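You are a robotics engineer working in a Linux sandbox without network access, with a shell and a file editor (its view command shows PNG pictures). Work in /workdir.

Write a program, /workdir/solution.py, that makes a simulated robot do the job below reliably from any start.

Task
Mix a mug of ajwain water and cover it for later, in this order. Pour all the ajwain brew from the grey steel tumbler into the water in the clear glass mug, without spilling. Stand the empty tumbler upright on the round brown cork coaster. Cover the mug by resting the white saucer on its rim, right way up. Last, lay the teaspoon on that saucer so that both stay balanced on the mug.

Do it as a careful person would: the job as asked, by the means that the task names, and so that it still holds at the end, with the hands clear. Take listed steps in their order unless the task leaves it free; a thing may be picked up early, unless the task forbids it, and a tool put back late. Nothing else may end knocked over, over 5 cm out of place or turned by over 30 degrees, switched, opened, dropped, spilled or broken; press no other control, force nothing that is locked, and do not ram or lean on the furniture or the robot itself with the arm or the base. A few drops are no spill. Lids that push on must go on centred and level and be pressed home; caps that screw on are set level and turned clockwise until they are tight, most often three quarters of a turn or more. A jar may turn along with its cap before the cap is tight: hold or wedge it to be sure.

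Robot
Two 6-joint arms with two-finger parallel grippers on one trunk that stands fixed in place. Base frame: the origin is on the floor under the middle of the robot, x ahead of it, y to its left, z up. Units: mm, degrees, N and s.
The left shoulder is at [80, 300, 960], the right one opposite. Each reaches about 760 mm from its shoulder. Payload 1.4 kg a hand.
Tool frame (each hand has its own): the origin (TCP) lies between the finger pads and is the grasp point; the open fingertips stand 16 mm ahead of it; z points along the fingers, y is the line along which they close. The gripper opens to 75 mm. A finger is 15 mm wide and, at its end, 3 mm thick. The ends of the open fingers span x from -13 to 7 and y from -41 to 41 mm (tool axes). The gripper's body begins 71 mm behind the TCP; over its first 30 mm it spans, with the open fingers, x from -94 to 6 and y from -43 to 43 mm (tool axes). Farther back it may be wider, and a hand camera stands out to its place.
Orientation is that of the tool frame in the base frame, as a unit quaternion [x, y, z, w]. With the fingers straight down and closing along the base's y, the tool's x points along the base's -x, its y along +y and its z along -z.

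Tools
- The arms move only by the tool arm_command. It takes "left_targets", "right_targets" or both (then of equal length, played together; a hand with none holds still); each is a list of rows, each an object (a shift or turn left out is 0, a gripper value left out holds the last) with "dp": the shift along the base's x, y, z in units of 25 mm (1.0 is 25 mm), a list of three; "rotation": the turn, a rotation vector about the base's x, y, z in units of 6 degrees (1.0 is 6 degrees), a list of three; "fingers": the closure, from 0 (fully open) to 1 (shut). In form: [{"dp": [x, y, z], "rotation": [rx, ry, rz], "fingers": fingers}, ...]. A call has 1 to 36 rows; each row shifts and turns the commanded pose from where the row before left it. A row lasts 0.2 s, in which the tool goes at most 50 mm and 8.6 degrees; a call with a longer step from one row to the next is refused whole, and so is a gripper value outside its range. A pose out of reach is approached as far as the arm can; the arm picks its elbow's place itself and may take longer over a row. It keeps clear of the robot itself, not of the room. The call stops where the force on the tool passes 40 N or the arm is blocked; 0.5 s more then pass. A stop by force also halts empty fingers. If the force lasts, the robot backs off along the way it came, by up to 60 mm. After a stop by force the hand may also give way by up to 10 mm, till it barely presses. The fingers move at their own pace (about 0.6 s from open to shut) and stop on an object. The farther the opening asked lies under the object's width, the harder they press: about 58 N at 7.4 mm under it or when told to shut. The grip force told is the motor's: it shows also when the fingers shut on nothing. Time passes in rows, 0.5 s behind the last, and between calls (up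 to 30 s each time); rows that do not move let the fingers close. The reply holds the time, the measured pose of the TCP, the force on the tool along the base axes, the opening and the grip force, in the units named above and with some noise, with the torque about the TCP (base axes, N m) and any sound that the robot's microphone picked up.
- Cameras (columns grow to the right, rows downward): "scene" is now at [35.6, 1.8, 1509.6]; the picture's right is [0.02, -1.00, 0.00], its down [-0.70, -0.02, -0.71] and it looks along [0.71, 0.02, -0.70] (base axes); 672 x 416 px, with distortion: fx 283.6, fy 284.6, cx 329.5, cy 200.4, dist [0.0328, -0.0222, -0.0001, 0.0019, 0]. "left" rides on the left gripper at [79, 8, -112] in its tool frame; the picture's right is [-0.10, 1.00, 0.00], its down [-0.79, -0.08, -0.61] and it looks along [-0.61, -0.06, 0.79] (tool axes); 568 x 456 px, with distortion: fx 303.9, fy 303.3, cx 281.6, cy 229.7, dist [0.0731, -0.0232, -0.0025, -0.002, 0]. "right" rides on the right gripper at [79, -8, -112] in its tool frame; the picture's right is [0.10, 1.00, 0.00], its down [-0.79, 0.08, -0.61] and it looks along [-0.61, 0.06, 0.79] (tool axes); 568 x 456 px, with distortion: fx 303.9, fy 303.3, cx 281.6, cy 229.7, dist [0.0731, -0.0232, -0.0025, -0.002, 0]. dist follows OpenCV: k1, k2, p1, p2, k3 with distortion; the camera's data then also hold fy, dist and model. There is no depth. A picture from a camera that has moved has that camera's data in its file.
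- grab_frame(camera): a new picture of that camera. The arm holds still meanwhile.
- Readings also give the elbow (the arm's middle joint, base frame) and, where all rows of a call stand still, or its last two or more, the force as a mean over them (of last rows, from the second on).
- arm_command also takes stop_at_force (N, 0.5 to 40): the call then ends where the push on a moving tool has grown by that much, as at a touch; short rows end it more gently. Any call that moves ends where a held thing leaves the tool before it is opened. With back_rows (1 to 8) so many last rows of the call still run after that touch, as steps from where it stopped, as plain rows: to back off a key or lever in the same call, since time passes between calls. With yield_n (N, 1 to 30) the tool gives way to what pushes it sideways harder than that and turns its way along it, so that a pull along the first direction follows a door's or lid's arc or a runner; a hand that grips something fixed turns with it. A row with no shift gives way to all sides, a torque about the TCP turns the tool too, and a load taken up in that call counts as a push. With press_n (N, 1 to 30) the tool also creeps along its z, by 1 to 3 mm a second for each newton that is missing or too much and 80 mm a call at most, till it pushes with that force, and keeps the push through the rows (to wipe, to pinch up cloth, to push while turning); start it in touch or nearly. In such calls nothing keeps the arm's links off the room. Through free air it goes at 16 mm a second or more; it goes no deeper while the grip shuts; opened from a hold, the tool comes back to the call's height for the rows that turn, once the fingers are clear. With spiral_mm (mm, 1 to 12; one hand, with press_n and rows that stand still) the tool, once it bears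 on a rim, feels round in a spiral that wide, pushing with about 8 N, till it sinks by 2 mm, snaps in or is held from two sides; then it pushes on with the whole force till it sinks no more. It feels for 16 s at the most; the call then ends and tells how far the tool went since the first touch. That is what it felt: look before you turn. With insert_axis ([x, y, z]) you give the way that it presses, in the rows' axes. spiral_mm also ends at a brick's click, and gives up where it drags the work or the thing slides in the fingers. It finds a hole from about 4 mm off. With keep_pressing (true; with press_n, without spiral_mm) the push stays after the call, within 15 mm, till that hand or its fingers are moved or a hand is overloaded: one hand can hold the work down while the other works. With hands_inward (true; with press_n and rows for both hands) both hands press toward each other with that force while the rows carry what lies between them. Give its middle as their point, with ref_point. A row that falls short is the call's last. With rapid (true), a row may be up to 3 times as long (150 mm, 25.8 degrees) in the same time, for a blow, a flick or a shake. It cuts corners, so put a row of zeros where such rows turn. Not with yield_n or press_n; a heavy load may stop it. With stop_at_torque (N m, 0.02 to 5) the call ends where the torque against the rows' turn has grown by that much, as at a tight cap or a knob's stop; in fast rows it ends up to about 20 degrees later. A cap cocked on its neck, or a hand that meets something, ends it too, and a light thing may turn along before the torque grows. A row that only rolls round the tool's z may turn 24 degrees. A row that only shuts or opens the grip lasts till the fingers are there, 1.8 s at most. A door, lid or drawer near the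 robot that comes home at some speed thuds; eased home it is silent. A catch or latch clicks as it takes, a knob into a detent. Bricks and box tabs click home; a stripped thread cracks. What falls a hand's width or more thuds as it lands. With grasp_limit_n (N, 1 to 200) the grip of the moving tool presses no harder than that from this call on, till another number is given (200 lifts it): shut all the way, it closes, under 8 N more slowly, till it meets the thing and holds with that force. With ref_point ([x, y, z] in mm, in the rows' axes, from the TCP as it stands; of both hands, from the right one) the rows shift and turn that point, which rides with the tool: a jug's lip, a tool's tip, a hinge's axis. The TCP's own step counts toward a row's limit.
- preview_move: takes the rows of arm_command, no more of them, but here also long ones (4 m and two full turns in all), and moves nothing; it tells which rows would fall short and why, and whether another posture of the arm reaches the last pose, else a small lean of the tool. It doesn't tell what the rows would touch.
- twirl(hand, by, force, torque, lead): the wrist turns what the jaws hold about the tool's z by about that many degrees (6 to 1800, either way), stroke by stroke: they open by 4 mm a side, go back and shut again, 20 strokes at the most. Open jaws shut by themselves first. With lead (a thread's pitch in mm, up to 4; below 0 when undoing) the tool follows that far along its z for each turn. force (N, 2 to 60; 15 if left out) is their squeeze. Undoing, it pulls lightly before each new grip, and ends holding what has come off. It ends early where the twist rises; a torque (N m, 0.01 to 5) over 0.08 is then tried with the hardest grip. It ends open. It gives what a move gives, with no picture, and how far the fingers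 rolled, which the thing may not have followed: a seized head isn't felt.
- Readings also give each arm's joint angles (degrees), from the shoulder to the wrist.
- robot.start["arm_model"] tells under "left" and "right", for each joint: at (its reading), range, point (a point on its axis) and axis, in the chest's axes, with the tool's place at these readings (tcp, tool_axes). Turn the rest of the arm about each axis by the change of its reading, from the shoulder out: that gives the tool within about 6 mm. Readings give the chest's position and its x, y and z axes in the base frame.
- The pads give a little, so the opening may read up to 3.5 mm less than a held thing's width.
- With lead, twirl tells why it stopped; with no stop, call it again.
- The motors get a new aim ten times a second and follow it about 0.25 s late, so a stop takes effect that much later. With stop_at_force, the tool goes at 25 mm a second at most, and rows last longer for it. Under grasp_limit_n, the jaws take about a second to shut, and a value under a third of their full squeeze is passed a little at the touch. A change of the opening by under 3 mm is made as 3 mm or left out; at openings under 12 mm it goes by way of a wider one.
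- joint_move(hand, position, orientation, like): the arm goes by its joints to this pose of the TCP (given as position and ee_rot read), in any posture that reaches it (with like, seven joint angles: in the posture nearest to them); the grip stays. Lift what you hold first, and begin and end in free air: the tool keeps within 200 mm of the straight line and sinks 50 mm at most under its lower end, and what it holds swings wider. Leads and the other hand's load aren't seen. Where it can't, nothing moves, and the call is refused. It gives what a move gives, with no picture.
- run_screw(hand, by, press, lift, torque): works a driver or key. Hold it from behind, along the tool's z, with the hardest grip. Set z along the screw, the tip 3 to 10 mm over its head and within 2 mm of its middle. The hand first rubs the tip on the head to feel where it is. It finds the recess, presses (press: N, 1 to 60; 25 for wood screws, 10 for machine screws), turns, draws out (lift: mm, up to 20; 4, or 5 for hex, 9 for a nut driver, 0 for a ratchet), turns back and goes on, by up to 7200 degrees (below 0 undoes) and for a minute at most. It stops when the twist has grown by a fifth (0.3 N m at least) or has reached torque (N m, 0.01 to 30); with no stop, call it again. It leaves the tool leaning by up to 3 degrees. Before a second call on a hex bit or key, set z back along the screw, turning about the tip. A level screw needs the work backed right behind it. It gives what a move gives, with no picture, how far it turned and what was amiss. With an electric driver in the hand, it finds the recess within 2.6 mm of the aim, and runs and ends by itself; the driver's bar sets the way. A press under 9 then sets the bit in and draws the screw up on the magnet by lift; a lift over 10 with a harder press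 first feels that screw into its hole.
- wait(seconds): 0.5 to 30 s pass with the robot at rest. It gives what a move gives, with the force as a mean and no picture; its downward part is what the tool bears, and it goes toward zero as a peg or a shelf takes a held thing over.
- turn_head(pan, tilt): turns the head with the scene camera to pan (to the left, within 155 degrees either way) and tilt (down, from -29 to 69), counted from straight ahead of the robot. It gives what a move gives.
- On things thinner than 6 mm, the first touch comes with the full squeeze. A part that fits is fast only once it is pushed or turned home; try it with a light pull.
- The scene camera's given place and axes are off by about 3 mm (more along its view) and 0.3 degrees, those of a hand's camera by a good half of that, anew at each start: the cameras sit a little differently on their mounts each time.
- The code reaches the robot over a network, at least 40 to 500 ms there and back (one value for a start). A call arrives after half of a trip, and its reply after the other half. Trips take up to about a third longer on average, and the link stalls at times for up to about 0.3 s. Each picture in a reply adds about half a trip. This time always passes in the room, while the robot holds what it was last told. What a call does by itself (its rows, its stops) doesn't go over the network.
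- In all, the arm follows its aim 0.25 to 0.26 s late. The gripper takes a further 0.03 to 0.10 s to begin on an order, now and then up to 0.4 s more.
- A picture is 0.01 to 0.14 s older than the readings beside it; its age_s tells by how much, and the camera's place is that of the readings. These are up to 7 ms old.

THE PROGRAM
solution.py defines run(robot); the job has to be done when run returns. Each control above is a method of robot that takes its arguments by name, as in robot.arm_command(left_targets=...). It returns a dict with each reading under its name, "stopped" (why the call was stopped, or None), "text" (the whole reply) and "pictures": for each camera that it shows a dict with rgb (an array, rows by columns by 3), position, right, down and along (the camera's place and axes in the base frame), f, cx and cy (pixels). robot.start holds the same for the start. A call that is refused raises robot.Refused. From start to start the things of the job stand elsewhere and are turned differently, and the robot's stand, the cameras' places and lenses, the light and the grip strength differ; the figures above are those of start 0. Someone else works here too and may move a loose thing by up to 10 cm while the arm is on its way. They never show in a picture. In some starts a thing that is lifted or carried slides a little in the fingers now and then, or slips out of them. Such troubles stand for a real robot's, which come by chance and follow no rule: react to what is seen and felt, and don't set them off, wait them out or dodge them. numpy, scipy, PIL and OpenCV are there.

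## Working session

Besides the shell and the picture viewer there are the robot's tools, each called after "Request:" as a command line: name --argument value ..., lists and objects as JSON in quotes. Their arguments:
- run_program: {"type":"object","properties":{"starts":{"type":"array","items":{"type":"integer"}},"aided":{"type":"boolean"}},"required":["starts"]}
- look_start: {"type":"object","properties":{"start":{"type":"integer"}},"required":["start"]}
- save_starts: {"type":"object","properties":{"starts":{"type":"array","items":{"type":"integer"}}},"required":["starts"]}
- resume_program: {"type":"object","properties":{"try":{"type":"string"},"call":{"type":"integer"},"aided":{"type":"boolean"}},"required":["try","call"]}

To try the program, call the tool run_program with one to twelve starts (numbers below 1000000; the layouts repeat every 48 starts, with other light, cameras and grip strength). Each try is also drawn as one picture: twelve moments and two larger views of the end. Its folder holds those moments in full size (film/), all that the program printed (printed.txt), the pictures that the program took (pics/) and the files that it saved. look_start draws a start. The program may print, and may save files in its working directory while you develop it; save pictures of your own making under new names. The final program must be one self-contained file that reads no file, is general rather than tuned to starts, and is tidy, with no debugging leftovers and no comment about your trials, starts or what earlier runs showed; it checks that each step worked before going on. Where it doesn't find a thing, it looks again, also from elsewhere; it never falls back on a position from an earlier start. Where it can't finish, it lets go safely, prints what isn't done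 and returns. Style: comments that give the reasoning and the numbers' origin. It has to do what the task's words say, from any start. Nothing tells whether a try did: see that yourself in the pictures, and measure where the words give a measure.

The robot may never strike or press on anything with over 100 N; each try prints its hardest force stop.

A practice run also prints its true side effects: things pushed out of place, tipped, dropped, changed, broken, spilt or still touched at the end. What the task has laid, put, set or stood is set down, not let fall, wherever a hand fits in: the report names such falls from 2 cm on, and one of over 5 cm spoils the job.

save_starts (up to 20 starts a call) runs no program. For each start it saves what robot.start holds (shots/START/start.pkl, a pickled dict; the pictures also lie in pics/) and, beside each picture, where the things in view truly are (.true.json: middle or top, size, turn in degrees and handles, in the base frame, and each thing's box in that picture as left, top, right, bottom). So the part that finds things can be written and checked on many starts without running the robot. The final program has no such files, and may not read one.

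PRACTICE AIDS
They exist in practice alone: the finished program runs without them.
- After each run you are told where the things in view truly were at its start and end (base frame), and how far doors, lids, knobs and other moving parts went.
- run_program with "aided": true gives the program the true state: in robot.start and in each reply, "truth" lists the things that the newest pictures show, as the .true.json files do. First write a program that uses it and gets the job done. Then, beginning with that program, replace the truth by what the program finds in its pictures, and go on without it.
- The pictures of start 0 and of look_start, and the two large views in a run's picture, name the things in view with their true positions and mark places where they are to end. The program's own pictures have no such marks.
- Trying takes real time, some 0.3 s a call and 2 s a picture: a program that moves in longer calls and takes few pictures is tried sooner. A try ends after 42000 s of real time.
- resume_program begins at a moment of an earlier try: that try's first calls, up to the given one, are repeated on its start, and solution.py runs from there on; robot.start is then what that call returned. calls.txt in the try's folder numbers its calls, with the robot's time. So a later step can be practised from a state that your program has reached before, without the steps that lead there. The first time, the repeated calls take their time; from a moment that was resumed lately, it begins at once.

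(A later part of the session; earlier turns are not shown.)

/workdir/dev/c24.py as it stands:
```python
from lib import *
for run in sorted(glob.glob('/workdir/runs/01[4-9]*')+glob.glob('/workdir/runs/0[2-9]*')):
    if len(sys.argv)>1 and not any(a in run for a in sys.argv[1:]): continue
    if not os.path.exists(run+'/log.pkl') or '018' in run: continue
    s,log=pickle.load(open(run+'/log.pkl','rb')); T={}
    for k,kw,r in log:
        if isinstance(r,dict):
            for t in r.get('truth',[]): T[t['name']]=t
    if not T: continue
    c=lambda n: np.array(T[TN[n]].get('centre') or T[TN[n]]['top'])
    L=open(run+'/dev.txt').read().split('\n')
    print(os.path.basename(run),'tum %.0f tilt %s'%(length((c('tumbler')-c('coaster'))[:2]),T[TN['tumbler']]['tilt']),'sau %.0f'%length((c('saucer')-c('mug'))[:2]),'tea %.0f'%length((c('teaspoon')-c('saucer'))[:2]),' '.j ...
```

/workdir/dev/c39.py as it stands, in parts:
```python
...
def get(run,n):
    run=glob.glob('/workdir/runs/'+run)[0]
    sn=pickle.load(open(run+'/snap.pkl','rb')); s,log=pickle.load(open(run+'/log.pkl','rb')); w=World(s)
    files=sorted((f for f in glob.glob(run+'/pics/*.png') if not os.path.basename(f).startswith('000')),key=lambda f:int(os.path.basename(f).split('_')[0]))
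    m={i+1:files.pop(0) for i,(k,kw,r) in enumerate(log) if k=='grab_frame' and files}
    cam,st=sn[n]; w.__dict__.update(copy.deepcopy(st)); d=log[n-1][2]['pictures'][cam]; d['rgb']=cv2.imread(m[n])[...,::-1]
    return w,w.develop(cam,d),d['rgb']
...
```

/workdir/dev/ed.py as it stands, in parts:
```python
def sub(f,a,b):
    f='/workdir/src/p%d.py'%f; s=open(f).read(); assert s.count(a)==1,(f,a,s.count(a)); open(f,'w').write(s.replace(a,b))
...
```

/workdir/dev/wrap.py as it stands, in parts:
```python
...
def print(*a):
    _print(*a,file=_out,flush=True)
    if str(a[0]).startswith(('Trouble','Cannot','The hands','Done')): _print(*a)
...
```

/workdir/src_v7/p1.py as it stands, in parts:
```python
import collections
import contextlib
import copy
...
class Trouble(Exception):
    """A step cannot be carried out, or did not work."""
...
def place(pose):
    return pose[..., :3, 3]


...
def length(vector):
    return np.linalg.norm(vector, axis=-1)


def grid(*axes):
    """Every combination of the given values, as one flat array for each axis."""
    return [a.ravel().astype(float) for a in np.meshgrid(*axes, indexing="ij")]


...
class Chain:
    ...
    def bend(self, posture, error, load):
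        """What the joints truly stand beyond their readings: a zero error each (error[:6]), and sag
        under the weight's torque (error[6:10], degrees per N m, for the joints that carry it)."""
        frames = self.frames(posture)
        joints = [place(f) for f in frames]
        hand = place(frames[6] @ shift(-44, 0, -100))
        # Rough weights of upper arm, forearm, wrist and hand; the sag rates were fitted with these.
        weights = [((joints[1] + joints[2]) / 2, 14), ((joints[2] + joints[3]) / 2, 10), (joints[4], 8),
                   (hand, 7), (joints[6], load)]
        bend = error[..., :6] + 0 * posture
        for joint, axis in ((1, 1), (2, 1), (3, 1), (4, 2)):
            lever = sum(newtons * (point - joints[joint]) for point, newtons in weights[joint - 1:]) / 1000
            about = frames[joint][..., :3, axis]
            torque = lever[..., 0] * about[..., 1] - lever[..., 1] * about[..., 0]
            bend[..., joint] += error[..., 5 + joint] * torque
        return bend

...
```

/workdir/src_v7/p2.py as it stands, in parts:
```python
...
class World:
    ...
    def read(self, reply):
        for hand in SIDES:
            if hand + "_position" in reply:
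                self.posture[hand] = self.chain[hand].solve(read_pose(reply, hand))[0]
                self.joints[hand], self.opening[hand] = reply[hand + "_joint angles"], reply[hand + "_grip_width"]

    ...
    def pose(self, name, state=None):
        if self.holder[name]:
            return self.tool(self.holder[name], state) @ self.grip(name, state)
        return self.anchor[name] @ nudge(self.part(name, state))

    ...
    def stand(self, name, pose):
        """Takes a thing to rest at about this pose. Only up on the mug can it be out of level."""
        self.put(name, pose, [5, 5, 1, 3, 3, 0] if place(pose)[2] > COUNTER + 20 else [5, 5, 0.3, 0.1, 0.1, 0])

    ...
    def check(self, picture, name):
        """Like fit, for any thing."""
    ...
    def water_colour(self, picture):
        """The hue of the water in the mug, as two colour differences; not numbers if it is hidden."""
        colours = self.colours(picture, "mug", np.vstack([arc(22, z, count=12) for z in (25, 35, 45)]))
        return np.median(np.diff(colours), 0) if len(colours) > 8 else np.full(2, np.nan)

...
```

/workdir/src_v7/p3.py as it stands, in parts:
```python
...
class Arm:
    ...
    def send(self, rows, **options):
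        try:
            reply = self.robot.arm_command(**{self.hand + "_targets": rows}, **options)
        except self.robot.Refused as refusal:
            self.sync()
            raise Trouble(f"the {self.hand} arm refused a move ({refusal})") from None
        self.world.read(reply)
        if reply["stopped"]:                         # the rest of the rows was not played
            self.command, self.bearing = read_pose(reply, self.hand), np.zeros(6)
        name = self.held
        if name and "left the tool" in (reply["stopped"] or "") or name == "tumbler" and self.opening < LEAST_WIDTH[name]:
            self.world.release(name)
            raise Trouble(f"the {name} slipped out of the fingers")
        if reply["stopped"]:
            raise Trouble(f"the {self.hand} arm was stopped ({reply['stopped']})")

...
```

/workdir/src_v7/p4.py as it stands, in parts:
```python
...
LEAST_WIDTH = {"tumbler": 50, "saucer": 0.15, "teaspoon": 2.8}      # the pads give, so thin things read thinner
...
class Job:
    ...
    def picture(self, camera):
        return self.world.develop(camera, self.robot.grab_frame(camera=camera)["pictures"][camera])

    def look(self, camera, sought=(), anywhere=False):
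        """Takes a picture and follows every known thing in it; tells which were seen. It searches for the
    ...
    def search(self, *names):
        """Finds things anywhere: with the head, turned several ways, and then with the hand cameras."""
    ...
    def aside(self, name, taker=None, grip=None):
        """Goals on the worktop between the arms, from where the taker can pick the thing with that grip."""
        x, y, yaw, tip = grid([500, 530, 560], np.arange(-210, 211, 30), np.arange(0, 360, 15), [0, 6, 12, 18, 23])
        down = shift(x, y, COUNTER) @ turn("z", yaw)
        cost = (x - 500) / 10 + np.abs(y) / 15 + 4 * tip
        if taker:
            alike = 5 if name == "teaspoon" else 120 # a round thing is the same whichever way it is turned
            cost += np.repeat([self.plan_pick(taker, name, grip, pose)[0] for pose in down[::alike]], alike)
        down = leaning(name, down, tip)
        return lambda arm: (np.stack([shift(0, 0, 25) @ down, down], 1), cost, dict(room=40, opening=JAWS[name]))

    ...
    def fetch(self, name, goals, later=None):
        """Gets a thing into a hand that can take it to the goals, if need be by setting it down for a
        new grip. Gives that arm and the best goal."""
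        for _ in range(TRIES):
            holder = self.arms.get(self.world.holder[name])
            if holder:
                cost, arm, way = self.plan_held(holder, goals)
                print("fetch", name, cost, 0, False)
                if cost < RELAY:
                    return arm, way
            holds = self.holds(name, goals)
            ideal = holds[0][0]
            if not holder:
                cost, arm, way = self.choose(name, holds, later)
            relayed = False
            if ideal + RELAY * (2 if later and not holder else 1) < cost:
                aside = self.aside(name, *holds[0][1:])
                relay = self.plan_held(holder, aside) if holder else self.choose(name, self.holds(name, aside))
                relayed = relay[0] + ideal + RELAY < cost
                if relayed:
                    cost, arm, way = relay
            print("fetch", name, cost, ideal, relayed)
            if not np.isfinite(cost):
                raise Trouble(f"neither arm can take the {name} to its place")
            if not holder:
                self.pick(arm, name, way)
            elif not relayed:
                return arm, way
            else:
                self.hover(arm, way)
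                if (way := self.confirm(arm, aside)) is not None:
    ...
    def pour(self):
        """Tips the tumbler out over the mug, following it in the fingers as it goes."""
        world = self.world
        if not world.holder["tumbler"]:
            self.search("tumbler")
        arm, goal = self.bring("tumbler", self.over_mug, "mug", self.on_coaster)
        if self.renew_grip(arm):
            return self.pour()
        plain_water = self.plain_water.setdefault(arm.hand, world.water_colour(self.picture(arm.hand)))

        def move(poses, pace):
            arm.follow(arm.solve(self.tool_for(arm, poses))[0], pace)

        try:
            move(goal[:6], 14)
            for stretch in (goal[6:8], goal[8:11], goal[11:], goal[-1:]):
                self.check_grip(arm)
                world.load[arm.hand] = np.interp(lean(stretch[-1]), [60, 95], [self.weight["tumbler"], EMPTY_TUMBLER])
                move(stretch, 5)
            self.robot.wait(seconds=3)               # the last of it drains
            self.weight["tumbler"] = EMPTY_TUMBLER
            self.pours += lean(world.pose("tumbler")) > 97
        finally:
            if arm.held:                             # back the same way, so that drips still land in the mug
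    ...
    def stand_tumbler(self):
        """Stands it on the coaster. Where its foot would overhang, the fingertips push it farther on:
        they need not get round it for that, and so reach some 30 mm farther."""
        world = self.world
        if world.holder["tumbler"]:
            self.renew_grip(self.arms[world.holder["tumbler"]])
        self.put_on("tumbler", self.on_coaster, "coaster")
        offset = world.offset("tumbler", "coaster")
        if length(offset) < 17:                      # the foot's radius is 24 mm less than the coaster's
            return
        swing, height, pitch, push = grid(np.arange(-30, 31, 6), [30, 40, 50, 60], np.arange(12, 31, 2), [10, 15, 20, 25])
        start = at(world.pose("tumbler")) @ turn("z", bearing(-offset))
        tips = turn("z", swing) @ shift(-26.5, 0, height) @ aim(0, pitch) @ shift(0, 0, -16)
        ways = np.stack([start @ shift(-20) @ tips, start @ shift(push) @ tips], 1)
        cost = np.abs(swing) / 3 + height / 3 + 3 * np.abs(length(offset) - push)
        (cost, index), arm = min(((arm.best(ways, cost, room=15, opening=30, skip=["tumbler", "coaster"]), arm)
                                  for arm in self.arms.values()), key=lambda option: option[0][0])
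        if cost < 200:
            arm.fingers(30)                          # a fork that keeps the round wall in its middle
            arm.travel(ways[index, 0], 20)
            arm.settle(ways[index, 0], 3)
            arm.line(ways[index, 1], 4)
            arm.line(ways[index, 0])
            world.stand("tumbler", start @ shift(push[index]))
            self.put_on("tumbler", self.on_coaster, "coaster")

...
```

```bash
cd /workdir/runs; grep -o "MOVED [a-z]* \[[^]]*\]" */dev.txt | sed 's/_start/_/; s/.dev.txt:MOVED//' | python -c "
import sys,re,numpy as np
for l in sys.stdin:
    v=np.array([float(x) for x in re.search(r'\[(.*)\]',l).group(1).split()])
    if np.linalg.norm(v[:2])>25 and abs(v[2])<4: print(l.split()[0],l.split()[1][:3],v[:2].astype(int),end='; ')
"; echo; cd ../dev; python c24.py 036_ 037_; python c33.py 036_ 037_
```

```text
014_33 sau [40 62]; 016_34 tum [54 20]; 016_40 sau [-27 -93]; 017_24 tea [ 27 -59]; 017_40 sau [-18 -53]; 018_2 tum [18 98]; 019_22 tea [-56 100]; 019_22 tea [-32 -55]; 019_24 tum [-131 -445]; 019_30 mug [-49  29]; 020_22 tea [-62 110]; 020_24 tum [-131 -438]; 020_24 tea [ 36 -88]; 020_30 mug [-48  30]; 020_34 tum [ 23 -11]; 021_3 sau [-78  90]; 021_3 tea [ 17 -58]; 021_30 tum [-50  14]; 021_34 tum [ 10 300]; 022_5 sau [-149   65]; 022_6 sau [-15 -66]; 022_9 sau [49 62]; 023_108 sau [-84  -6]; 023_116 sau [-10  97]; 036_116 sau [ 59 -71]; 036_124 tea [50 71]; 036_22 sau [-85   4]; 036_22 tea [-58 110]; 036_31 tea [ 62 -84]; 037_124 tea [ 13 100]; 037_23 tea [ 25 116]; 037_28 tea [14 94]; 037_5 tea [ 42 -52]; 037_8 tea [ 74 -32]; 
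036_start11 tum 3 tilt 0 sau 1 tea 21 tuml0 saur1 saul1 teal12 t=402
036_start116 tum 5 tilt 0 sau 2 tea 11 tuml0 saur1 saur1 tear15 tear15 t=462
036_start119 tum 4 tilt 0 sau 1 tea 11 tuml0 saur0 teal21 t=345
036_start124 tum 4 tilt 0 sau 116 tea 417 tuml0 saul0 teal0 teal6 teal6 teal6 tear21 tear3 t=1067
036_start22 tum 2 tilt 0 sau 3 tea 32 tumr1 saur1 saur1 teal12 tear0 t=520
036_start29 tum 1 tilt 0 sau 1 tea 4 tuml0 saur0 tear16 tear16 t=436
036_start31 tum 5 tilt 0 sau 1 tea 6 tumr0 tuml0 saur0 tear15 tear15 t=418
036_start35 tum 4 tilt 0 sau 4 tea 31 tuml0 saur0 teal6 t=391
036_start36 tum 4 tilt 0 sau 1 tea 14 tuml0 saur0 tear15 tear15 t=394
036_start38 tum 6 tilt 0 sau 0 tea 9 tuml0 saur0 tear16 t=314
036_start39 tum 3 tilt 0 sau 1 tea 1 tuml0 saur0 tear15 t=342
036_start5 tum 26 tilt 83 sau 215 tea 262 tuml0 tuml0 tuml3 tuml0 tuml3 tuml0 tuml3 tuml0 tuml3 tuml0 tuml3 tuml0 tuml3 tuml0 tuml3 tuml0 tuml3 tuml0 tuml3 tuml0 tuml3 tuml0 tuml3 tuml0 tuml3 tuml0 tuml3 tuml0 tuml2 tuml0 tuml3 tuml0 tuml3 tuml0 tuml3 tuml0 tuml3 tuml0 tuml3 tuml0 tuml2 tuml0 tuml2 tuml0 tuml2 tuml0 tuml3 tuml0 tuml2 t=1578
037_start124 tum 6 tilt 0 sau 0 tea 3 tuml0 tear22 saul0 tear15 tear21 t=451
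037_start23 tum 2 tilt 0 sau 1 tea 7 tuml0 teal21 saur0 tear21 t=421
037_start28 tum 5 tilt 0 sau 1 tea 5 tuml0 tear22 saul0 tear15 t=403
037_start41 tum 2 tilt 0 sau 1 tea 17 tuml0 saur1 tear12 t=318
037_start42 tum 1 tilt 0 sau 1 tea 15 tuml0 saur0 tear12 t=355
037_start43 tum 5 tilt 0 sau 1 tea 7 tuml0 saur0 tear16 t=302
037_start44 tum 2 tilt 0 sau 1 tea 8 tumr0 saul1 tear15 t=328
037_start47 tum 4 tilt 0 sau 1 tea 35 tumr0 tuml0 saur0 tear6 t=413
037_start5 tum 5 tilt 0 sau 1 tea 6 tuml0 saur0 tear15 tear15 t=305
037_start8 tum 5 tilt 0 sau 1 tea 6 tuml0 tear22 saur0 tear15 t=427
mean [[-20.   0.  28.]
 [-16.  -1.  21.]
 [-15.  -1.  23.]] sd [[1.6 3.7 4.1]
 [1.6 3.7 3.7]
 [1.8 3.7 5. ]]
farthest
036_31  [-18   3  34] [-14   3  27] [-14   1  22] 15
037_124 [-19  -4  29] [-15  -6  26] [-12  -2  26] 13
036_124 [-21   0  28] [-16  -2  28] [-16   0  22] 13
037_8   [-17  -2  30] [-15  -6  21] [-16  -3  17] 13
036_119 [-19   1  33] [-14  -2  21] [-14  -1  26] 13
037_41  [-19  -1  32] [-14  -2  20] [-16  -1  17] 12
036_11  [-21  -3  32] [-16  -1  25] [-16  -1  20] 12
shortest
037_23  [-23   1  23] [-20   2  18] [-20   1  29]
036_35  [-22   6  21] [-15   4  17] [-16   6  29]
036_116 [-22   9  25] [-19   9  24] [-16   9  30]
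037_47  [-22  -9  21] [-15  -9  15] [-17 -10  30]
037_28  [-22   3  32] [-17   1  26] [-14   2  25]
036_124 [-21   0  28] [-16  -2  28] [-16   0  22]
lowest
036_29  [-19  -2  29] [-17   0  22] [-14   0  14]
036_38  [-19   0  26] [-16  -2  15] [-15  -1  32]
037_47  [-22  -9  21] [-15  -9  15] [-17 -10  30]
```

```bash
cd /workdir/runs; grep -B12 -A6 "MOVED mug" 020_start30/dev.txt | cut -c1-170 | sed 's/err \[[^]]*\]//'; cd ../dev; cat > c40.py <<'EOF'
"""is the mug seen at the 45 degree stop, by the hand camera"""
from c39 import *
for run in sorted(glob.glob('/workdir/runs/03[67]*')):
    name=os.path.basename(run); L=open(run+'/dev.txt').read().split('\n')
    ns=[int(l.split()[0][1:]) for l in L if ' grip  tum' in l and 40<int(l.split()[-1])<50]
    if not ns: continue
    w,pic,rgb=get(name,ns[0]); print(name[:3],name[9:],w.check(pic,'mug'),end='; ')
EOF
python c40.py
```

```text
     #101 grip  tum w63.4 [-8.  1.  7. -1.  9.  2.] d-6 h62 p15 lean 9
fetch tumbler 272.239488005595 0 False
fetch tumbler 272.239488005595 654.1244530360747 False
     #103 grip  tum w63.3 [-1.  0.  0. -0. -0.  0.] d-6 h61 p15 lean 3
     #104 scene sau+ coa+ tum+ mug+ tea+
     #105 left  tum+  find-coa? d[-9.   0.5  7.2 -1.1  8.7  2.2]
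SET tumbler [760.5  59.9 928.4] lean 2 pitch 13
 320 #107 line    l  w 63.3 | est [759.   60.8 982.7] 2 | true [759  61 982] tilt 1 yaw 158.0
 320 #108 settle  l  w 63.3 | est [759.   60.8 982.7] 2 | true [759  61 982] tilt 1 yaw 158.0
 322 #110 line    l  w 63.3 | est [758.9  61.  969.6] 1 | true [759  61 968] tilt 1 yaw 159.0
 325 #113 jaws75  l  w 75.0 | est [759.7  60.2 962. ] 0 | true [760  61 963] tilt 0 yaw 157.0
 329 #115 line    l  w 74.9 | est [759.7  60.2 962. ] 0 | true [760  61 963] tilt 0 yaw 157.0
     #118 scene sau+ coa+ tum+ mug- find-mug=[-47.   30.2] tea+ MOVED mug [-48.  30.   0.]
     #119 scene sau+ coa+ tum+ mug+ tea+
fetch saucer 2.0466763519879323 0.6994460260561752 False
PICK saucer right 0
     #122 scene coa+ tum+ mug+ tea+  find-sau?
     #123 right sau+ tum+0.74
     #126 scene sau+ coa+ tum+ mug+ tea+
036 11 0.9130434782608695; 036 116 None; 036 119 0.8372093023255814; 036 124 0.7948717948717948; 036 22 0.825; 036 29 0.9523809523809523; 036 31 0.8974358974358975; 036 35 None; 036 36 0.9791666666666666; 036 38 None; 036 39 0.9375; 036 5 0.8793103448275862; 037 124 0.9487179487179487; 037 23 None; 037 28 0.9772727272727273; 037 41 0.9512195121951219; 037 42 0.9615384615384616; 037 43 0.8974358974358975; 037 44 0.8536585365853658; 037 47 None; 037 5 1.0; 037 8 0.9512195121951219; 
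```

```bash
cd /workdir/dev; PYTHONPATH=. python - <<'EOF'
from ed import *
sub(1,'import collections\n','''"""Pours the brew into the mug, stands the tumbler on the coaster, covers the mug and lays the teaspoon on top.

The arms' readings are off by millimetres and degrees, and the cameras give no depth. So one filter (World)
fits the things' known outlines in every picture, and estimates from that both where the things are and how
the arms truly stand. Arm moves a hand to true poses, clear of everything. Job weighs every hand and grip
against the arms' reach, and looks before and after each move that matters.

The gripper's sizes, the limits of a row and the cameras' errors are those of the robot's description. The
things' sizes and looks, the worktop's height and the hand's outline are measured in calibrated pictures, and
the joints' friction and softness on the arm. Costs only rank choices: 1 is about a millimetre off the ideal.
"""
import collections
''')
sub(1,'# Rough weights of upper arm, forearm, wrist and hand; the sag rates were fitted with these.','# Rough weights of upper arm, forearm, wrist and hand; the sag rates take up their errors.')
sub(4,'''                print("fetch", name, cost, 0, False)
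''','''                print("fetch", name, cost, 0, False)  # DEV
''')
sub(4,'''            print("fetch", name, cost, ideal, relayed)
''','''            print("fetch", name, cost, ideal, relayed)  # DEV
''')
sub(4,'''        plain_water = self.plain_water.setdefault(arm.hand, world.water_colour(self.picture(arm.hand)))
''','''        plain_water = self.plain_water.setdefault(arm.hand, world.water_colour(self.picture(arm.hand)))
        mug = place(world.pose("mug"))
''')
sub(4,'''            move(goal[:6], 14)
''','''            move(goal[:6], 14)                       # to 45 degrees, where nothing runs yet
            self.look(arm.hand, ["mug"])
            if length(place(world.pose("mug")) - mug) > 15:
                raise Trouble("the mug has been moved")
''')
sub(3,'''        name = self.held
        if name and "left the tool" in (reply["stopped"] or "") or name == "tumbler" and self.opening < LEAST_WIDTH[name]:
''','''        name = self.held
        shut = name == "tumbler" and self.opening < LEAST_WIDTH[name]
        if shut or name and "left the tool" in (reply["stopped"] or ""):
''')
sub(4,'''        swing, height, pitch, push = grid(np.arange(-30, 31, 6), [30, 40, 50, 60], np.arange(12, 31, 2), [10, 15, 20, 25])
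''','''        swing, height, pitch, push = grid(np.arange(-30, 31, 6), [30, 40, 50, 60], np.arange(12, 31, 2),
                                          [10, 15, 20, 25])
''')
sub(4,'''            alike = 5 if name == "teaspoon" else 120 # a round thing is the same whichever way it is turned
''','''            alike = 5 if name == "teaspoon" else 120     # a round thing is the same whichever way it is turned
''')
EOF
cat > final.sh <<'EOF'
cd /workdir; cat src/p1.py src/p2.py src/p3.py src/p4.py | grep -v '# DEV$' > solution.py; python -c "import ast;ast.parse(open('solution.py').read())"; awk 'length>120{print FILENAME": "FNR": "length}' solution.py; python -m pyflakes solution.py 2>/dev/null; wc -l solution.py
EOF
sh final.sh; sh simall.sh "[2,8,28,14]"
```

```text
solution.py: 722: 121
1538 solution.py
2 14s 214 6 tum:L0 6 0 [off 0 lean 0 sl 46 gap 67] 2 sau:R0 1 23 tea:L6 9 [off 10 lean 4 sl 15 gap 100] Done.  x 460(+4) 603(-30) 380(+3)
8 22s 241 4 tum:L0 4 0 [off 0 lean 0 sl 55 gap 100] 113 tea:R22 60 60 [off 129 lean 0 sl 48 gap 100] 5 sau:R0 1 9 tea:R16 6 [off 2 lean 4 sl 48 gap 100] Done.  x 287(-223) 438(+4) 465(-161)
14 23s 250 61 tum:R0 11 373 -5r [off 260 lean 0 sl 64 gap 100] 46 tum:L0 46 [off 4 lean 8 sl 8 gap 84] 8 sau:R0 1 25 tea:R21 16 [off 0 lean 8 sl 19 gap 95] Done.  x 498(+3) 586(-47) 491(+4)
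28 28s 265 8 tum:L0 6 2 [off 0 lean 0 sl 16 gap 100] 121 tea:R21 23 [off 353 lean 0 sl 46 gap 100] 2 sau:L0 1 19 tea:L15 9 [off 0 lean 4 sl 13 gap 100] Done.  x 402(-89) 477(-15) 523(+2)
```

```bash
cd /workdir && ls && sh dev/final.sh && sed -n 715,728p solution.py && wc -l solution.py src/*.py
```

```text
dev
pics
runs
shots
solution.py
src
src_v1
src_v2
src_v3
src_v4
src_v5
src_v6
src_v7
start0
solution.py: 722: 121
1538 solution.py
    KEEP_OUT = {"saucer": [(0, 85, -15, 20)]}

    def __init__(self, robot, world, hand):
        self.robot, self.world, self.hand = robot, world, hand
        self.chain = world.chain[hand]
        self.command = None                          # rows are steps from this pose
        self.bearing = np.zeros(6)                   # the part of its lead that holds up the load
        self.headroom = -2.0                         # the least gap to the worktop; the hand's blocks are a little large
        self.sync()

    @property
    def posture(self):
        return self.world.posture[self.hand]

  1538 solution.py
   245 src/p1.py
   437 src/p2.py
   234 src/p3.py
   624 src/p4.py
  3078 total
```

```bash
cd /workdir && sed -i 's/# the least gap to the worktop; the hand.s blocks are a little large/# least gap to the worktop: the blocks are a little large/' src/p3.py && sh dev/final.sh && cat dev/mk.sh dev/final.sh && cat src/p4.py
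```

```text
1538 solution.py
cd /workdir; cat src/p1.py src/p2.py src/p3.py src/p4.py dev/wrap.py dev/wrap2.py > solution.py; python -c "import ast;ast.parse(open('solution.py').read())"
cd /workdir; cat src/p1.py src/p2.py src/p3.py src/p4.py | grep -v '# DEV$' > solution.py; python -c "import ast;ast.parse(open('solution.py').read())"; awk 'length>120{print FILENAME": "FNR": "length}' solution.py; python -m pyflakes solution.py 2>/dev/null; wc -l solution.py


# ---------------------------------------------------------------- how things are held and moved

WEIGHT = {"tumbler": 1.4, "saucer": 1.7, "teaspoon": 0.2}
EMPTY_TUMBLER = 0.8
SQUEEZE = {"tumbler": 40, "saucer": 50, "teaspoon": 40}
JAWS = {"tumbler": OPEN, "saucer": 22, "teaspoon": 30}       # opening on the way in and out
LEAST_WIDTH = {"tumbler": 50, "saucer": 0.15, "teaspoon": 2.8}      # the pads give, so thin things read thinner
LIP_WIDTH = 63.5                                             # from here on the fingers also bear on the tumbler's lip
MOST_WIDTH = {"tumbler": 73.5, "saucer": 10, "teaspoon": 14}
# To where the fingers withdraw, and from where they come in, in the tool frame. As far as the arm's reach
# allows, the hand comes to the teaspoon steeper than it grips, so that its camera looks down on it.
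WITHDRAW = {"tumbler": shift(-18, 0, -60), "saucer": shift(0, 0, -45), "teaspoon": shift(-25, 0, -40)}
APPROACHES = {name: pose[None] for name, pose in WITHDRAW.items()}
APPROACHES["teaspoon"] = shift([-30, -20, -5], 0, [-35, -55, -65]) @ turn("y", np.array([22.0, 12, 0]))
# How far a thing may shift and swivel in the fingers, along and about the tool's axes.
IN_HAND = {"tumbler": [3, 1, 3, 1.5, 4, 1.5], "saucer": [3, 1.5, 3, 5, 3, 2], "teaspoon": [0] * 6}
RELAY = 50                                                   # the cost of setting a thing down for a new grip
CENTRED = {"tumbler": 44, "saucer": 8, "teaspoon": 110}     # how far each may sit from its base's middle
TRIES, ATTEMPTS = 8, 7


def grips(name):
    """Ways to hold a thing: the tool's poses in the thing's frame, each with how poor it is."""
    if name == "tumbler":
        # From the side, the fingertips past its axis and the fingers' upper edges under its lip. A flatter hand
        # reaches farther, but must grip higher to keep its camera off the worktop, and the lip then keeps it
        # from going in as deep. The last grip holds by the lip alone, and is only for when nothing else reaches.
        beyond, height, pitch = np.array([[7.0, 8, 10, 12], [40, 49, 58, 72], [28, 25, 22, 24]])
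        return zip(shift(-beyond, 0, height) @ aim(0, pitch), [0, 30, 90, 280])
    if name == "saucer":
        # By the rim, along its slope, the lower fingertip just over the worktop.
        return zip(shift(-73, 0, 20) @ aim(0, 28, np.array([90.0, -90])), [0, 0])
    # By the edges of the handle, from behind or from over the bowl, the fingertips on the worktop. Toward
    # the bowl the handle stands higher, and so lies deeper between the pads.
    x, heading, pitch = grid([-45, -25, -5, 10], [0, 180], [39, 50, 70])
    tips = 16 * np.sin(np.radians(pitch)) + 7 * np.cos(np.radians(pitch))
    return zip(shift(x, 0, tips) @ turn("z", heading) @ shift(-6) @ aim(0, pitch),
               np.interp(x, [-45, -25, -5, 10], [35, 10, 0, 5]) + np.abs(pitch - 50) / 5)


def at(pose):
    """The upright pose at the same place."""
    return shift(*place(pose))


def leaning(name, poses, degrees):
    """Poses in which a thing stands on the edge of its foot, tipped toward its x or back."""
    foot = {"tumbler": 26, "saucer": 40, "teaspoon": 60}[name]
    return shift(0, 0, foot * np.abs(np.sin(np.radians(degrees)))) @ poses @ turn("y", degrees)


TILTS = np.array([0.0, 13, 25, 35, 45, 53, 60, 68, 75, 83, 90, 98, 106])


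def pouring(height):
    """The tumbler's poses over the mug, as it tips toward x about its lip. The lip sinks and comes in
    as the wall below it swings clear; it stays short of the middle, as the stream runs forward."""
    inward = np.interp(TILTS, [0, 25, 45, 53, 75], [-85, -58, -30, -22, -15])
    over = np.interp(TILTS, [45, 60, 75], [20, 8, 0])
    return shift(inward, 0, HEIGHT["mug"] + height + over) @ turn("y", TILTS) @ shift(-37, 0, -HEIGHT["tumbler"])


class Job:
    def __init__(self, robot):
        self.robot, self.world = robot, World(robot.start)
        self.arms = {hand: Arm(robot, self.world, hand) for hand in SIDES}
        self.weight = dict(WEIGHT)
        self.hidden = set()                          # things that an arm has kept every camera from seeing
        self.misses = collections.Counter()          # how often each hand has failed with each grip
        self.plain_water = {}                        # the water's colour before the pour, to each hand's camera
        self.pours = self.regrips = 0

    # ------------------------------------------------------------ looking

    def picture(self, camera):
        return self.world.develop(camera, self.robot.grab_frame(camera=camera)["pictures"][camera])

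    def look(self, camera, sought=(), anywhere=False):
        """Takes a picture and follows every known thing in it; tells which were seen. It searches for the
        sought things, and in the wide view of the head for all that are not where they were."""
        world, picture = self.world, self.picture(camera)
        seen = {name: world.check(picture, name) for name in DRUMS if name in world.anchor}
        for name in DRUMS:
            least = 0.8 if anywhere else 0           # once a thing has been missed, a poor fit proves nothing
            missed = name in sought and (seen.get(name) or 0) <= least or camera == "scene" and seen.get(name) == 0
            if missed and not world.holder.get(name):
                seen[name] = world.find(picture, name, anywhere)
        return seen

    def park(self, *arms):
        """Takes empty hands out of the way and out of the head's view."""
        for arm in arms or self.arms.values():
            home = shift(220, 480 * SIDES[arm.hand], 1050) @ aim(48 * SIDES[arm.hand], 75)
            if not arm.held and length(place(arm.pose) - place(home)) > 40:
                arm.travel(home)

    def other(self, arm):
        return next(other for other in self.arms.values() if other is not arm)

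    def search(self, *names):
        """Finds things anywhere: with the head, turned several ways, and then with the hand cameras."""
        missing = list(names)

        def done(camera, anywhere=True):
            seen = self.look(camera, missing, anywhere)
            missing[:] = [name for name in missing if not seen[name]]
            return not missing

        self.park()
        if done("scene", anywhere=False):
            return
        for pan, tilt in ((0, 48), (22, 44), (-22, 44), (0, 62)):
            self.robot.turn_head(pan=pan, tilt=tilt)
            if done("scene"):
                break
        self.robot.turn_head(pan=0, tilt=48)
        for arm in self.arms.values():
            for (out, pitch), heading in itertools.product(((300, 75), (420, 65)), (-10, -45, 15)):
                if missing and not arm.held:         # from high enough to pass over whatever is not yet found
                    arm.travel(shift(*arm.chain.base) @ turn("z", heading * SIDES[arm.hand])
                               @ shift(out, 0, 110) @ aim(0, pitch))
                    done(arm.hand)
            self.park(arm)
        if missing:
            raise Trouble("cannot find the " + " and the ".join(missing))

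    def in_place(self, name, arm):
        """Looks for a thing that the arm is about to work on. Tells whether it still is where it was."""
        before = place(self.world.pose(name))
        seen = [self.look(camera, [name])[name] for camera in ("scene", arm.hand)]
        if not any(seen):                            # the arm is in the way: the other hand takes a look
            helper = self.other(arm)
            for pitch in (40, 65):
                if not any(seen) and self.view(helper, name, pitch, distance=220):
                    seen.append(self.look(helper.hand, [name])[name])
            self.park(helper)
        if not any(seen) and name in self.hidden:    # it was there all the same when last hidden like this
            self.hidden.remove(name)
            return True
        if not any(seen):
            self.stand_back(arm)
            self.search(name)
        still = length(place(self.world.pose(name)) - before) < (18 if name == "teaspoon" else 8)
        if still and not any(seen):
            self.hidden.add(name)
        return still and any(seen)

    def stand_back(self, arm):
        """Takes a hand up and to its own side, leaning as it does, and if it can still over the worktop."""
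        out, up = grid([430, 380, 330, 280], [130, 100, 70])
        poses = shift(*arm.chain.base) @ turn("z", 25 * SIDES[arm.hand]) @ shift(out, 0, up)
        poses = poses @ turn("z", -arm.heading(arm.pose)) @ inverse(at(arm.pose)) @ arm.pose
        index = arm.best(poses[:, None], (430 - out) / 2 + (130 - up) / 3)[1]
        if index is not None:
            arm.travel(poses[index], 20)

    def view(self, arm, name, pitch, roll=0, distance=130):
        """Points the fingers, and so the hand camera, at a thing from some way off, if there is room."""
        world = self.world
        target = at(world.pose(name)) @ shift(0, 0, HEIGHT[name])
        swing, steeper, less, farther = grid([-45, -30, -15, 0, 15, 30, 45], [-25, -15, -8, 0, 10, 20],
                                             [0, 0.5] if roll else [0], [0, 40, 80, 130, 200, 280])
        poses = target @ aim(arm.heading(target) + swing, pitch + steeper, roll * (1 - less))
        poses = poses @ shift(0, 0, -distance - farther)
        cost = np.abs(swing) / 2 + np.abs(steeper) + 60 * less + farther / 5
        cost[place(poses)[:, 2] < COUNTER + 70] = np.inf
        points, other_arm = carry(world.pose(name), hull(name)[::3]), arm.other_arm()

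        def hidden(pose):
            sight = np.linspace(points, place(pose[0] @ world.seat[arm.hand]), 20)[1:]
            blocked = other_arm.query(sight, distance_upper_bound=30)[0] < 20
            for other in set(world.anchor) - {name}:
                blocked |= world.gap(other, sight) < -2
            return 200 * blocked.any(0).mean()

        index = arm.best(poses[:, None], cost, room=60, extra=hidden, other_arm=other_arm)[1]
        if index is not None:
            arm.travel(poses[index])
        return index is not None

    def survey(self):
        """Finds the things; some views of them in different postures then tell each arm's errors."""
        for arm in self.arms.values():               # a hand may begin below the worktop's edge
            if place(arm.pose)[2] < 1000:
                arm.line(shift(0, 0, 1030 - place(arm.pose)[2]) @ arm.pose, 25)
        self.robot.turn_head(pan=0, tilt=48)
        self.search(*DRUMS)
        for arm in self.arms.values():
            far_first = sorted(("saucer", "coaster", "tumbler", "mug"),
                               key=lambda name: -length(place(self.world.pose(name)) - arm.chain.base))
            for name, pitch, roll in zip(far_first, (35, 45, 45, 60), (0, 70, -70, 0)):
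                if self.view(arm, name, pitch, roll) and not self.look(arm.hand)[name]:
                    self.look("scene")
            self.park(arm)
            self.look("scene")

    # ------------------------------------------------------------ goals
    # A set of goals is a function of the arm. It gives many sequences of the thing's poses, the cost of
    # each, and how they are to be tested for room.

    def over_mug(self, arm):
        mug = at(self.world.pose("mug"))
        swing, spin, sense, height, raised, short, veer = grid(
            np.arange(-60, 61, 10), [50, 65, 78, 88], [1, -1], [21, 27], [0, 25], [0, 4, 8, 12], [0, 25])
        toward = swing - sense * spin
        # Tipping turns a pitched hand's heading; veering against that keeps it pointing away from the shoulder.
        headings = toward[:, None] - (sense * veer)[:, None] * np.sin(np.radians(TILTS))
        # The lip must be low while the brew runs: from 40 mm over the rim it splashes out. Before the brew
        # nears the lip and once it is out, the tumbler may be higher, and at first farther short of the mug.
        heights = height[:, None] + raised[:, None] * np.interp(TILTS, [13, 45, 83, 106], [1, 0, 0, 0.4])
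        shorts = short[:, None] * np.interp(TILTS, [25, 53], [3.5, 1])
        poses = mug @ turn("z", arm.heading(mug)) @ shift(-shorts) @ turn("z", headings)
        poses = poses @ pouring(heights) @ turn("z", sense * spin)[:, None]
        poses = np.concatenate([poses[:, :1] @ shift(-80), poses], 1)      # from here its camera sees the mug
        cost = 2.5 * (height - 21) + raised / 4 + np.abs(swing) / 6 + short ** 2 / 4 + veer / 10
        cost += np.interp(spin, [50, 65, 78, 88], [8, 2, 0, 20])    # at 90 the lower finger comes closest to the rim
        cost += 25 * np.maximum(-np.cos(np.radians(toward + arm.heading(mug))), 0)     # tipping toward the robot
        cost += 12 * (sense == SIDES[arm.hand])      # from its own side the arm hides less
        return poses, cost, dict(room=10, opening=66)

    def on_coaster(self, arm):
        coaster = at(self.world.pose("coaster"))
        # At the very end of the arm's reach, the tumbler is put on the near side of the coaster, or slides
        # down the last bit between the opening fingers: that lets the hand lie flatter.
        swing, short, tip, slide = grid(np.arange(-60, 61, 4), np.arange(0, 37, 4), np.arange(-12, 13, 2), [0, 6, 12])
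        down = coaster @ turn("z", arm.heading(coaster)) @ shift(-short, 0, 6 + slide) @ turn("z", swing)
        down = leaning("tumbler", down, tip)
        cost = np.abs(swing) / 6 + short * (1 + short / 10) + np.abs(tip) + tip ** 2 / 10 + 3 * slide
        cost += 20 * np.maximum(short - 42 * np.sin(np.radians(tip)) - 36, 0)      # its weight nears the edge
        way = [shift(0, 0, 28 * share) @ down @ shift(-54 * share) for share in (1, 0.5, 0)]   # also the hand's way out
        return np.stack(way, 1), cost, dict(room=20, opening=OPEN, skip=["coaster"])

    def on_mug(self, arm):
        mug = at(self.world.pose("mug"))
        swing = np.arange(-90.0, 91, 5)
        down = mug @ turn("z", arm.heading(mug) + swing) @ shift(0, 0, SEATS["mug"][1])
        way = np.stack([down @ shift(-10, 0, 25), down], 1)
        return way, np.abs(swing) / 6, dict(room=6, opening=10, skip=["mug", "teaspoon"])

    def on_saucer(self, arm):
        if not self.covered():
            raise Trouble("the saucer is no longer on the mug")
        saucer = at(self.world.pose("saucer"))
        yaw, short, along, tip = grid(np.arange(0, 360, 10), [0, 8, 16], [0, -10, -20, -32, -44],
                                      [-12, -8, -4, 0, 4, 8, 14])
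        heading = turn("z", arm.heading(saucer))
< truncated lines 252-324 >
...get(self.world.holder[name])
            if holder:
                cost, arm, way = self.plan_held(holder, goals)
                print("fetch", name, cost, 0, False)  # DEV
                if cost < RELAY:
                    return arm, way
            holds = self.holds(name, goals)
            ideal = holds[0][0]
            if not holder:
                cost, arm, way = self.choose(name, holds, later)
            relayed = False
            if ideal + RELAY * (2 if later and not holder else 1) < cost:
                aside = self.aside(name, *holds[0][1:])
                relay = self.plan_held(holder, aside) if holder else self.choose(name, self.holds(name, aside))
                relayed = relay[0] + ideal + RELAY < cost
                if relayed:
                    cost, arm, way = relay
            print("fetch", name, cost, ideal, relayed)  # DEV
            if not np.isfinite(cost):
                raise Trouble(f"neither arm can take the {name} to its place")
            if not holder:
                self.pick(arm, name, way)
            elif not relayed:
                return arm, way
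            else:
                self.hover(arm, way)
                if (way := self.confirm(arm, aside)) is not None:
                    self.set_down(arm, way[-1])
        raise Trouble(f"could not get hold of the {name}")

    # ------------------------------------------------------------ handling

    def pick(self, arm, name, grip):
        """Takes a thing. Gives up, with the hand clear, if it has been moved or the grip fails."""
        world = self.world
        self.park(self.other(arm))
        arm.fingers(JAWS[name])
        self.view(arm, name, 60 if name == "teaspoon" else 45, -0.6 * bearing(grip[2, :2] * [-1, 1]))
        if not self.in_place(name, arm):
            return
        way = self.plan_pick(arm, name, grip, world.pose(name))[1]
        if way is None:
            return
        relative = inverse(world.pose(name)) @ way
        arm.travel(way[0])
        if not self.in_place(name, arm):
            return
        approach, tool = world.pose(name) @ relative
        arm.settle(approach, 4)
        arm.line(tool)
        arm.settle(tool, 2)
        if name == "teaspoon":                       # makes sure that the fingertips are down on the worktop
            arm.line(shift(0, 0, -3) @ tool)
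        arm.fingers(0, grasp_limit_n=SQUEEZE[name])
        if name == "tumbler" and LEAST_WIDTH[name] < arm.opening < LIP_WIDTH:
            arm.fingers(OPEN)                        # too shallow: from such a grip it creeps out
            arm.line(shift(*4.5 * tool[:2, 2]) @ arm.pose)
            arm.fingers(0)
        if not LEAST_WIDTH[name] < arm.opening < MOST_WIDTH[name]:
            self.misses[arm.hand, grip.tobytes()] += 1
            return self.let_go(arm, name)
        world.put(name, arm.pose @ inverse(grip), IN_HAND[name], arm.hand)
        world.load[arm.hand] = self.weight[name]
        arm.line(shift(0, 0, 30) @ arm.pose)
        self.check_grip(arm)

    def check_grip(self, arm):
        """Looks how the held thing sits in the fingers now, and at whatever else is in view."""
        picture = self.picture(arm.hand)
        self.world.fit_in_hand(picture, arm.held, IN_HAND[arm.held])
        for name in DRUMS:
            if name != arm.held:
                self.world.check(picture, name)

    def tool_for(self, arm, poses):
        """Where the tool must be for the held thing to have these poses."""
        return poses @ inverse(self.world.grip(arm.held))

    def hover(self, arm, goal):
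        """Carries the held thing to the start of a goal, and looks how it has come through."""
        arm.travel(self.tool_for(arm, goal[0]), 20)
        self.check_grip(arm)

    def confirm(self, arm, goals):
        """Plans afresh with all that is known now. Gives the goal if the hand is close to its start."""
        goal = self.plan_held(arm, goals)[2]
        if goal is not None and strides(np.stack([arm.pose, self.tool_for(arm, goal[0])]))[0] < 45:
            arm.line(self.tool_for(arm, goal[0]))
            return goal

    def bring(self, name, goals, base=None, later=None):
        """Carries a thing to the start of one of the goals, which may be at another thing, its base. Gives
        the arm and that goal."""
        for _ in range(TRIES):
            arm, goal = self.fetch(name, goals, later)
            self.hover(arm, goal)
            if (not base or self.in_place(base, arm)) and (goal := self.confirm(arm, goals)) is not None:
                return arm, goal
        raise Trouble(f"the {name} or its place keeps shifting")

    def put(self, name, goals, base=None):
        arm, goal = self.bring(name, goals, base)
        self.set_down(arm, goal[-1])

    def renew_grip(self, arm):
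        """Between flat pads the round tumbler is only safe while the fingertips are past its axis. If it has
        slid farther out than that, it is set down to be taken afresh. Tells whether it was."""
        tool = inverse(self.world.grip("tumbler"))
        past_axis = place(tool @ shift(0, 0, 16))[:2] @ tool[:2, 2] / length(tool[:2, 2])
        if past_axis > 1 or self.regrips >= 3:       # it may be that no deeper grip reaches
            return False
        self.regrips += 1
        self.put("tumbler", self.aside("tumbler"))
        return True

    def let_go(self, arm, name):
        arm.fingers(JAWS[name])
        start = arm.pose
        if name == "tumbler":                        # its lip is wider than the open fingers: out before up
            arm.line(start @ shift(0, 0, -30))
        arm.line(start @ WITHDRAW[name])

    def set_down(self, arm, pose):
        """Lowers the held thing until it rests, lets go and withdraws."""
        name, tool = arm.held, self.tool_for(arm, pose)
        arm.line(shift(0, 0, 8) @ tool)
        arm.settle(shift(0, 0, 8) @ tool, 3.5)
        arm.line(shift(0, 0, -2) @ tool, 4)
        if name == "tumbler":
            self.bottom_out(arm, tool)
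        self.world.release(name)
        arm.follow(arm.posture, 4)                   # the arm stops bearing the weight
        self.let_go(arm, name)

    def bottom_out(self, arm, tool):
        """Makes sure that the tumbler is down. Let go from higher up, it would hang in the open fingers
        by its lip. If it is not, the hand camera is likely on the worktop: the next try keeps that higher."""
        for _ in range(2):
            if place(arm.pose)[2] > place(tool)[2] + 4:
                arm.line(shift(0, 0, -2) @ tool, 4)
        if place(arm.pose)[2] > place(tool)[2] + 8:
            arm.headroom += 4
            arm.line(shift(0, 0, 25) @ tool)
            raise Trouble("the tumbler does not come down")

    def clear_hands(self):
        """After a slip or a stop: empty hands open, back out the way they point, and park."""
        for arm in self.arms.values():
            if not arm.held and place(arm.pose)[0] > 280:
                arm.fingers(max(arm.opening, JAWS["teaspoon"]))
                arm.line(shift(0, 0, 15) @ arm.pose @ shift(0, 0, -55))
        self.park()

    def give_up(self):
        """Stands whatever is still held on a free spot of the worktop, and takes the hands away."""
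        for arm in self.arms.values():
            if arm.held:
                goal = self.plan_held(arm, self.aside(arm.held))[2]
                if goal is None:
                    raise Trouble(f"no free spot for the {arm.held}, which the {arm.hand} hand still holds")
                self.hover(arm, goal)
                self.set_down(arm, goal[-1])
        self.clear_hands()

    # ------------------------------------------------------------ the steps

    def pour(self):
        """Tips the tumbler out over the mug, following it in the fingers as it goes."""
        world = self.world
        if not world.holder["tumbler"]:
            self.search("tumbler")
        arm, goal = self.bring("tumbler", self.over_mug, "mug", self.on_coaster)
        if self.renew_grip(arm):
            return self.pour()
        plain_water = self.plain_water.setdefault(arm.hand, world.water_colour(self.picture(arm.hand)))
        mug = place(world.pose("mug"))

        def move(poses, pace):
            arm.follow(arm.solve(self.tool_for(arm, poses))[0], pace)

        try:
            move(goal[:6], 14)                       # to 45 degrees, where nothing runs yet
            self.look(arm.hand, ["mug"])
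            if length(place(world.pose("mug")) - mug) > 15:
                raise Trouble("the mug has been moved")
            for stretch in (goal[6:8], goal[8:11], goal[11:], goal[-1:]):
                self.check_grip(arm)
                world.load[arm.hand] = np.interp(lean(stretch[-1]), [60, 95], [self.weight["tumbler"], EMPTY_TUMBLER])
                move(stretch, 5)
            self.robot.wait(seconds=3)               # the last of it drains
            self.weight["tumbler"] = EMPTY_TUMBLER
            self.pours += lean(world.pose("tumbler")) > 97
        finally:
            if arm.held:                             # back the same way, so that drips still land in the mug
                move(goal[lean(goal) < lean(world.pose("tumbler")) + 1][::-1], 12)
        self.check_grip(arm)
        # The brew tints the water. A tumbler that has been upended over the mug twice is empty anyway.
        tint = length(world.water_colour(self.picture(arm.hand)) - plain_water)
        if self.pours < (2 if tint < 0.04 else 1):
            raise Trouble("the brew has not been seen to go into the mug")

    def rests_on(self, name, base):
        """Looks where a thing is, with the hands out of the way. Tells whether it sits well on its base."""
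        world = self.world
        if name == "teaspoon" and length(world.offset(name, base)) < CENTRED[name]:
            self.search(base)
            if world.dark_share(self.picture("scene")) > 0.02:       # it covers a twentieth of the dish
                return True
        self.search(name)
        return length(world.offset(name, base)) < CENTRED[name] and name != "teaspoon"

    def put_on(self, name, goals, base):
        if self.world.holder[name] or not self.rests_on(name, base):
            self.put(name, goals, base)
            if not self.rests_on(name, base):
                raise Trouble(f"the {name} does not sit well on the {base}")

    def stand_tumbler(self):
        """Stands it on the coaster. Where its foot would overhang, the fingertips push it farther on:
        they need not get round it for that, and so reach some 30 mm farther."""
        world = self.world
        if world.holder["tumbler"]:
            self.renew_grip(self.arms[world.holder["tumbler"]])
        self.put_on("tumbler", self.on_coaster, "coaster")
        offset = world.offset("tumbler", "coaster")
        if length(offset) < 17:                      # the foot's radius is 24 mm less than the coaster's
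            return
        swing, height, pitch, push = grid(np.arange(-30, 31, 6), [30, 40, 50, 60], np.arange(12, 31, 2),
                                          [10, 15, 20, 25])
        start = at(world.pose("tumbler")) @ turn("z", bearing(-offset))
        tips = turn("z", swing) @ shift(-26.5, 0, height) @ aim(0, pitch) @ shift(0, 0, -16)
        ways = np.stack([start @ shift(-20) @ tips, start @ shift(push) @ tips], 1)
        cost = np.abs(swing) / 3 + height / 3 + 3 * np.abs(length(offset) - push)
        (cost, index), arm = min(((arm.best(ways, cost, room=15, opening=30, skip=["tumbler", "coaster"]), arm)
                                  for arm in self.arms.values()), key=lambda option: option[0][0])
        if cost < 200:
            arm.fingers(30)                          # a fork that keeps the round wall in its middle
            arm.travel(ways[index, 0], 20)
            arm.settle(ways[index, 0], 3)
            arm.line(ways[index, 1], 4)
            arm.line(ways[index, 0])
            world.stand("tumbler", start @ shift(push[index]))
            self.put_on("tumbler", self.on_coaster, "coaster")

    def covered(self):
        """Whether the saucer was on the mug when last seen."""
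        return not self.world.holder["saucer"] and length(self.world.offset("saucer", "mug")) < SEATS["mug"][0]

    def cover_mug(self):
        """The saucer will overhang the mug. If the teaspoon would then be hard to get at, it is moved first."""
        world = self.world
        if not world.holder["saucer"] and not self.covered():
            now, world.anchor["saucer"] = world.anchor["saucer"], world.pose("mug") @ shift(0, 0, SEATS["mug"][1])
            holds = self.holds("teaspoon", self.on_saucer)
            move = world.holder["teaspoon"] or self.choose("teaspoon", holds)[0] > holds[0][0] + RELAY
            aside = move and self.aside("teaspoon", *holds[0][1:])
            world.anchor["saucer"] = now
            if move:
                self.put("teaspoon", aside)
        self.put_on("saucer", self.on_mug, "mug")

    def lay_teaspoon(self):
        """Lays it on the saucer. Should it have got in under the saucer's rim, the mug is uncovered for it."""
        world = self.world
        pose = world.pose("teaspoon")
        if (self.covered() and place(pose)[2] < COUNTER + 5 and not world.holder["teaspoon"]
                and length(world.offset("teaspoon", "mug")) < 160
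                and all(self.plan_pick(arm, "teaspoon", grip, pose)[1] is None
                        for arm in self.arms.values() for grip, _ in grips("teaspoon"))):
            self.put("saucer", self.aside("saucer"))
        if not self.covered():
            self.cover_mug()
        self.put_on("teaspoon", self.on_saucer, "saucer")

    def insist(self, step):
        """Carries out a step; after trouble it clears the hands and starts that step afresh."""
        for attempt in range(ATTEMPTS):
            try:
                if attempt:
                    self.clear_hands()
                return step()
            except Trouble as trouble:
                print(f"Trouble: {trouble}.")
        raise Trouble(f"{ATTEMPTS} attempts have failed")


def run(robot):
    job = Job(robot)
    placing = [("stand the tumbler on the coaster", job.stand_tumbler),
               ("cover the mug with the saucer", job.cover_mug),
               ("lay the teaspoon on the saucer", job.lay_teaspoon)]
    steps = [("find the things", job.survey), ("pour the brew into the mug", job.pour)]
    steps += 2 * placing                             # the second round checks that it all still holds
    try:
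        while steps:
            job.insist(steps[0][1])
            steps.pop(0)
        print("Done.")
    except (Trouble, robot.Refused) as trouble:
        print(f"Cannot go on: {trouble}. Not done, or not checked at the end:", "; ".join(dict(steps)))
        try:
            job.give_up()
        except (Trouble, robot.Refused) as trouble:
            print(f"The hands are not clear: {trouble}.")
```

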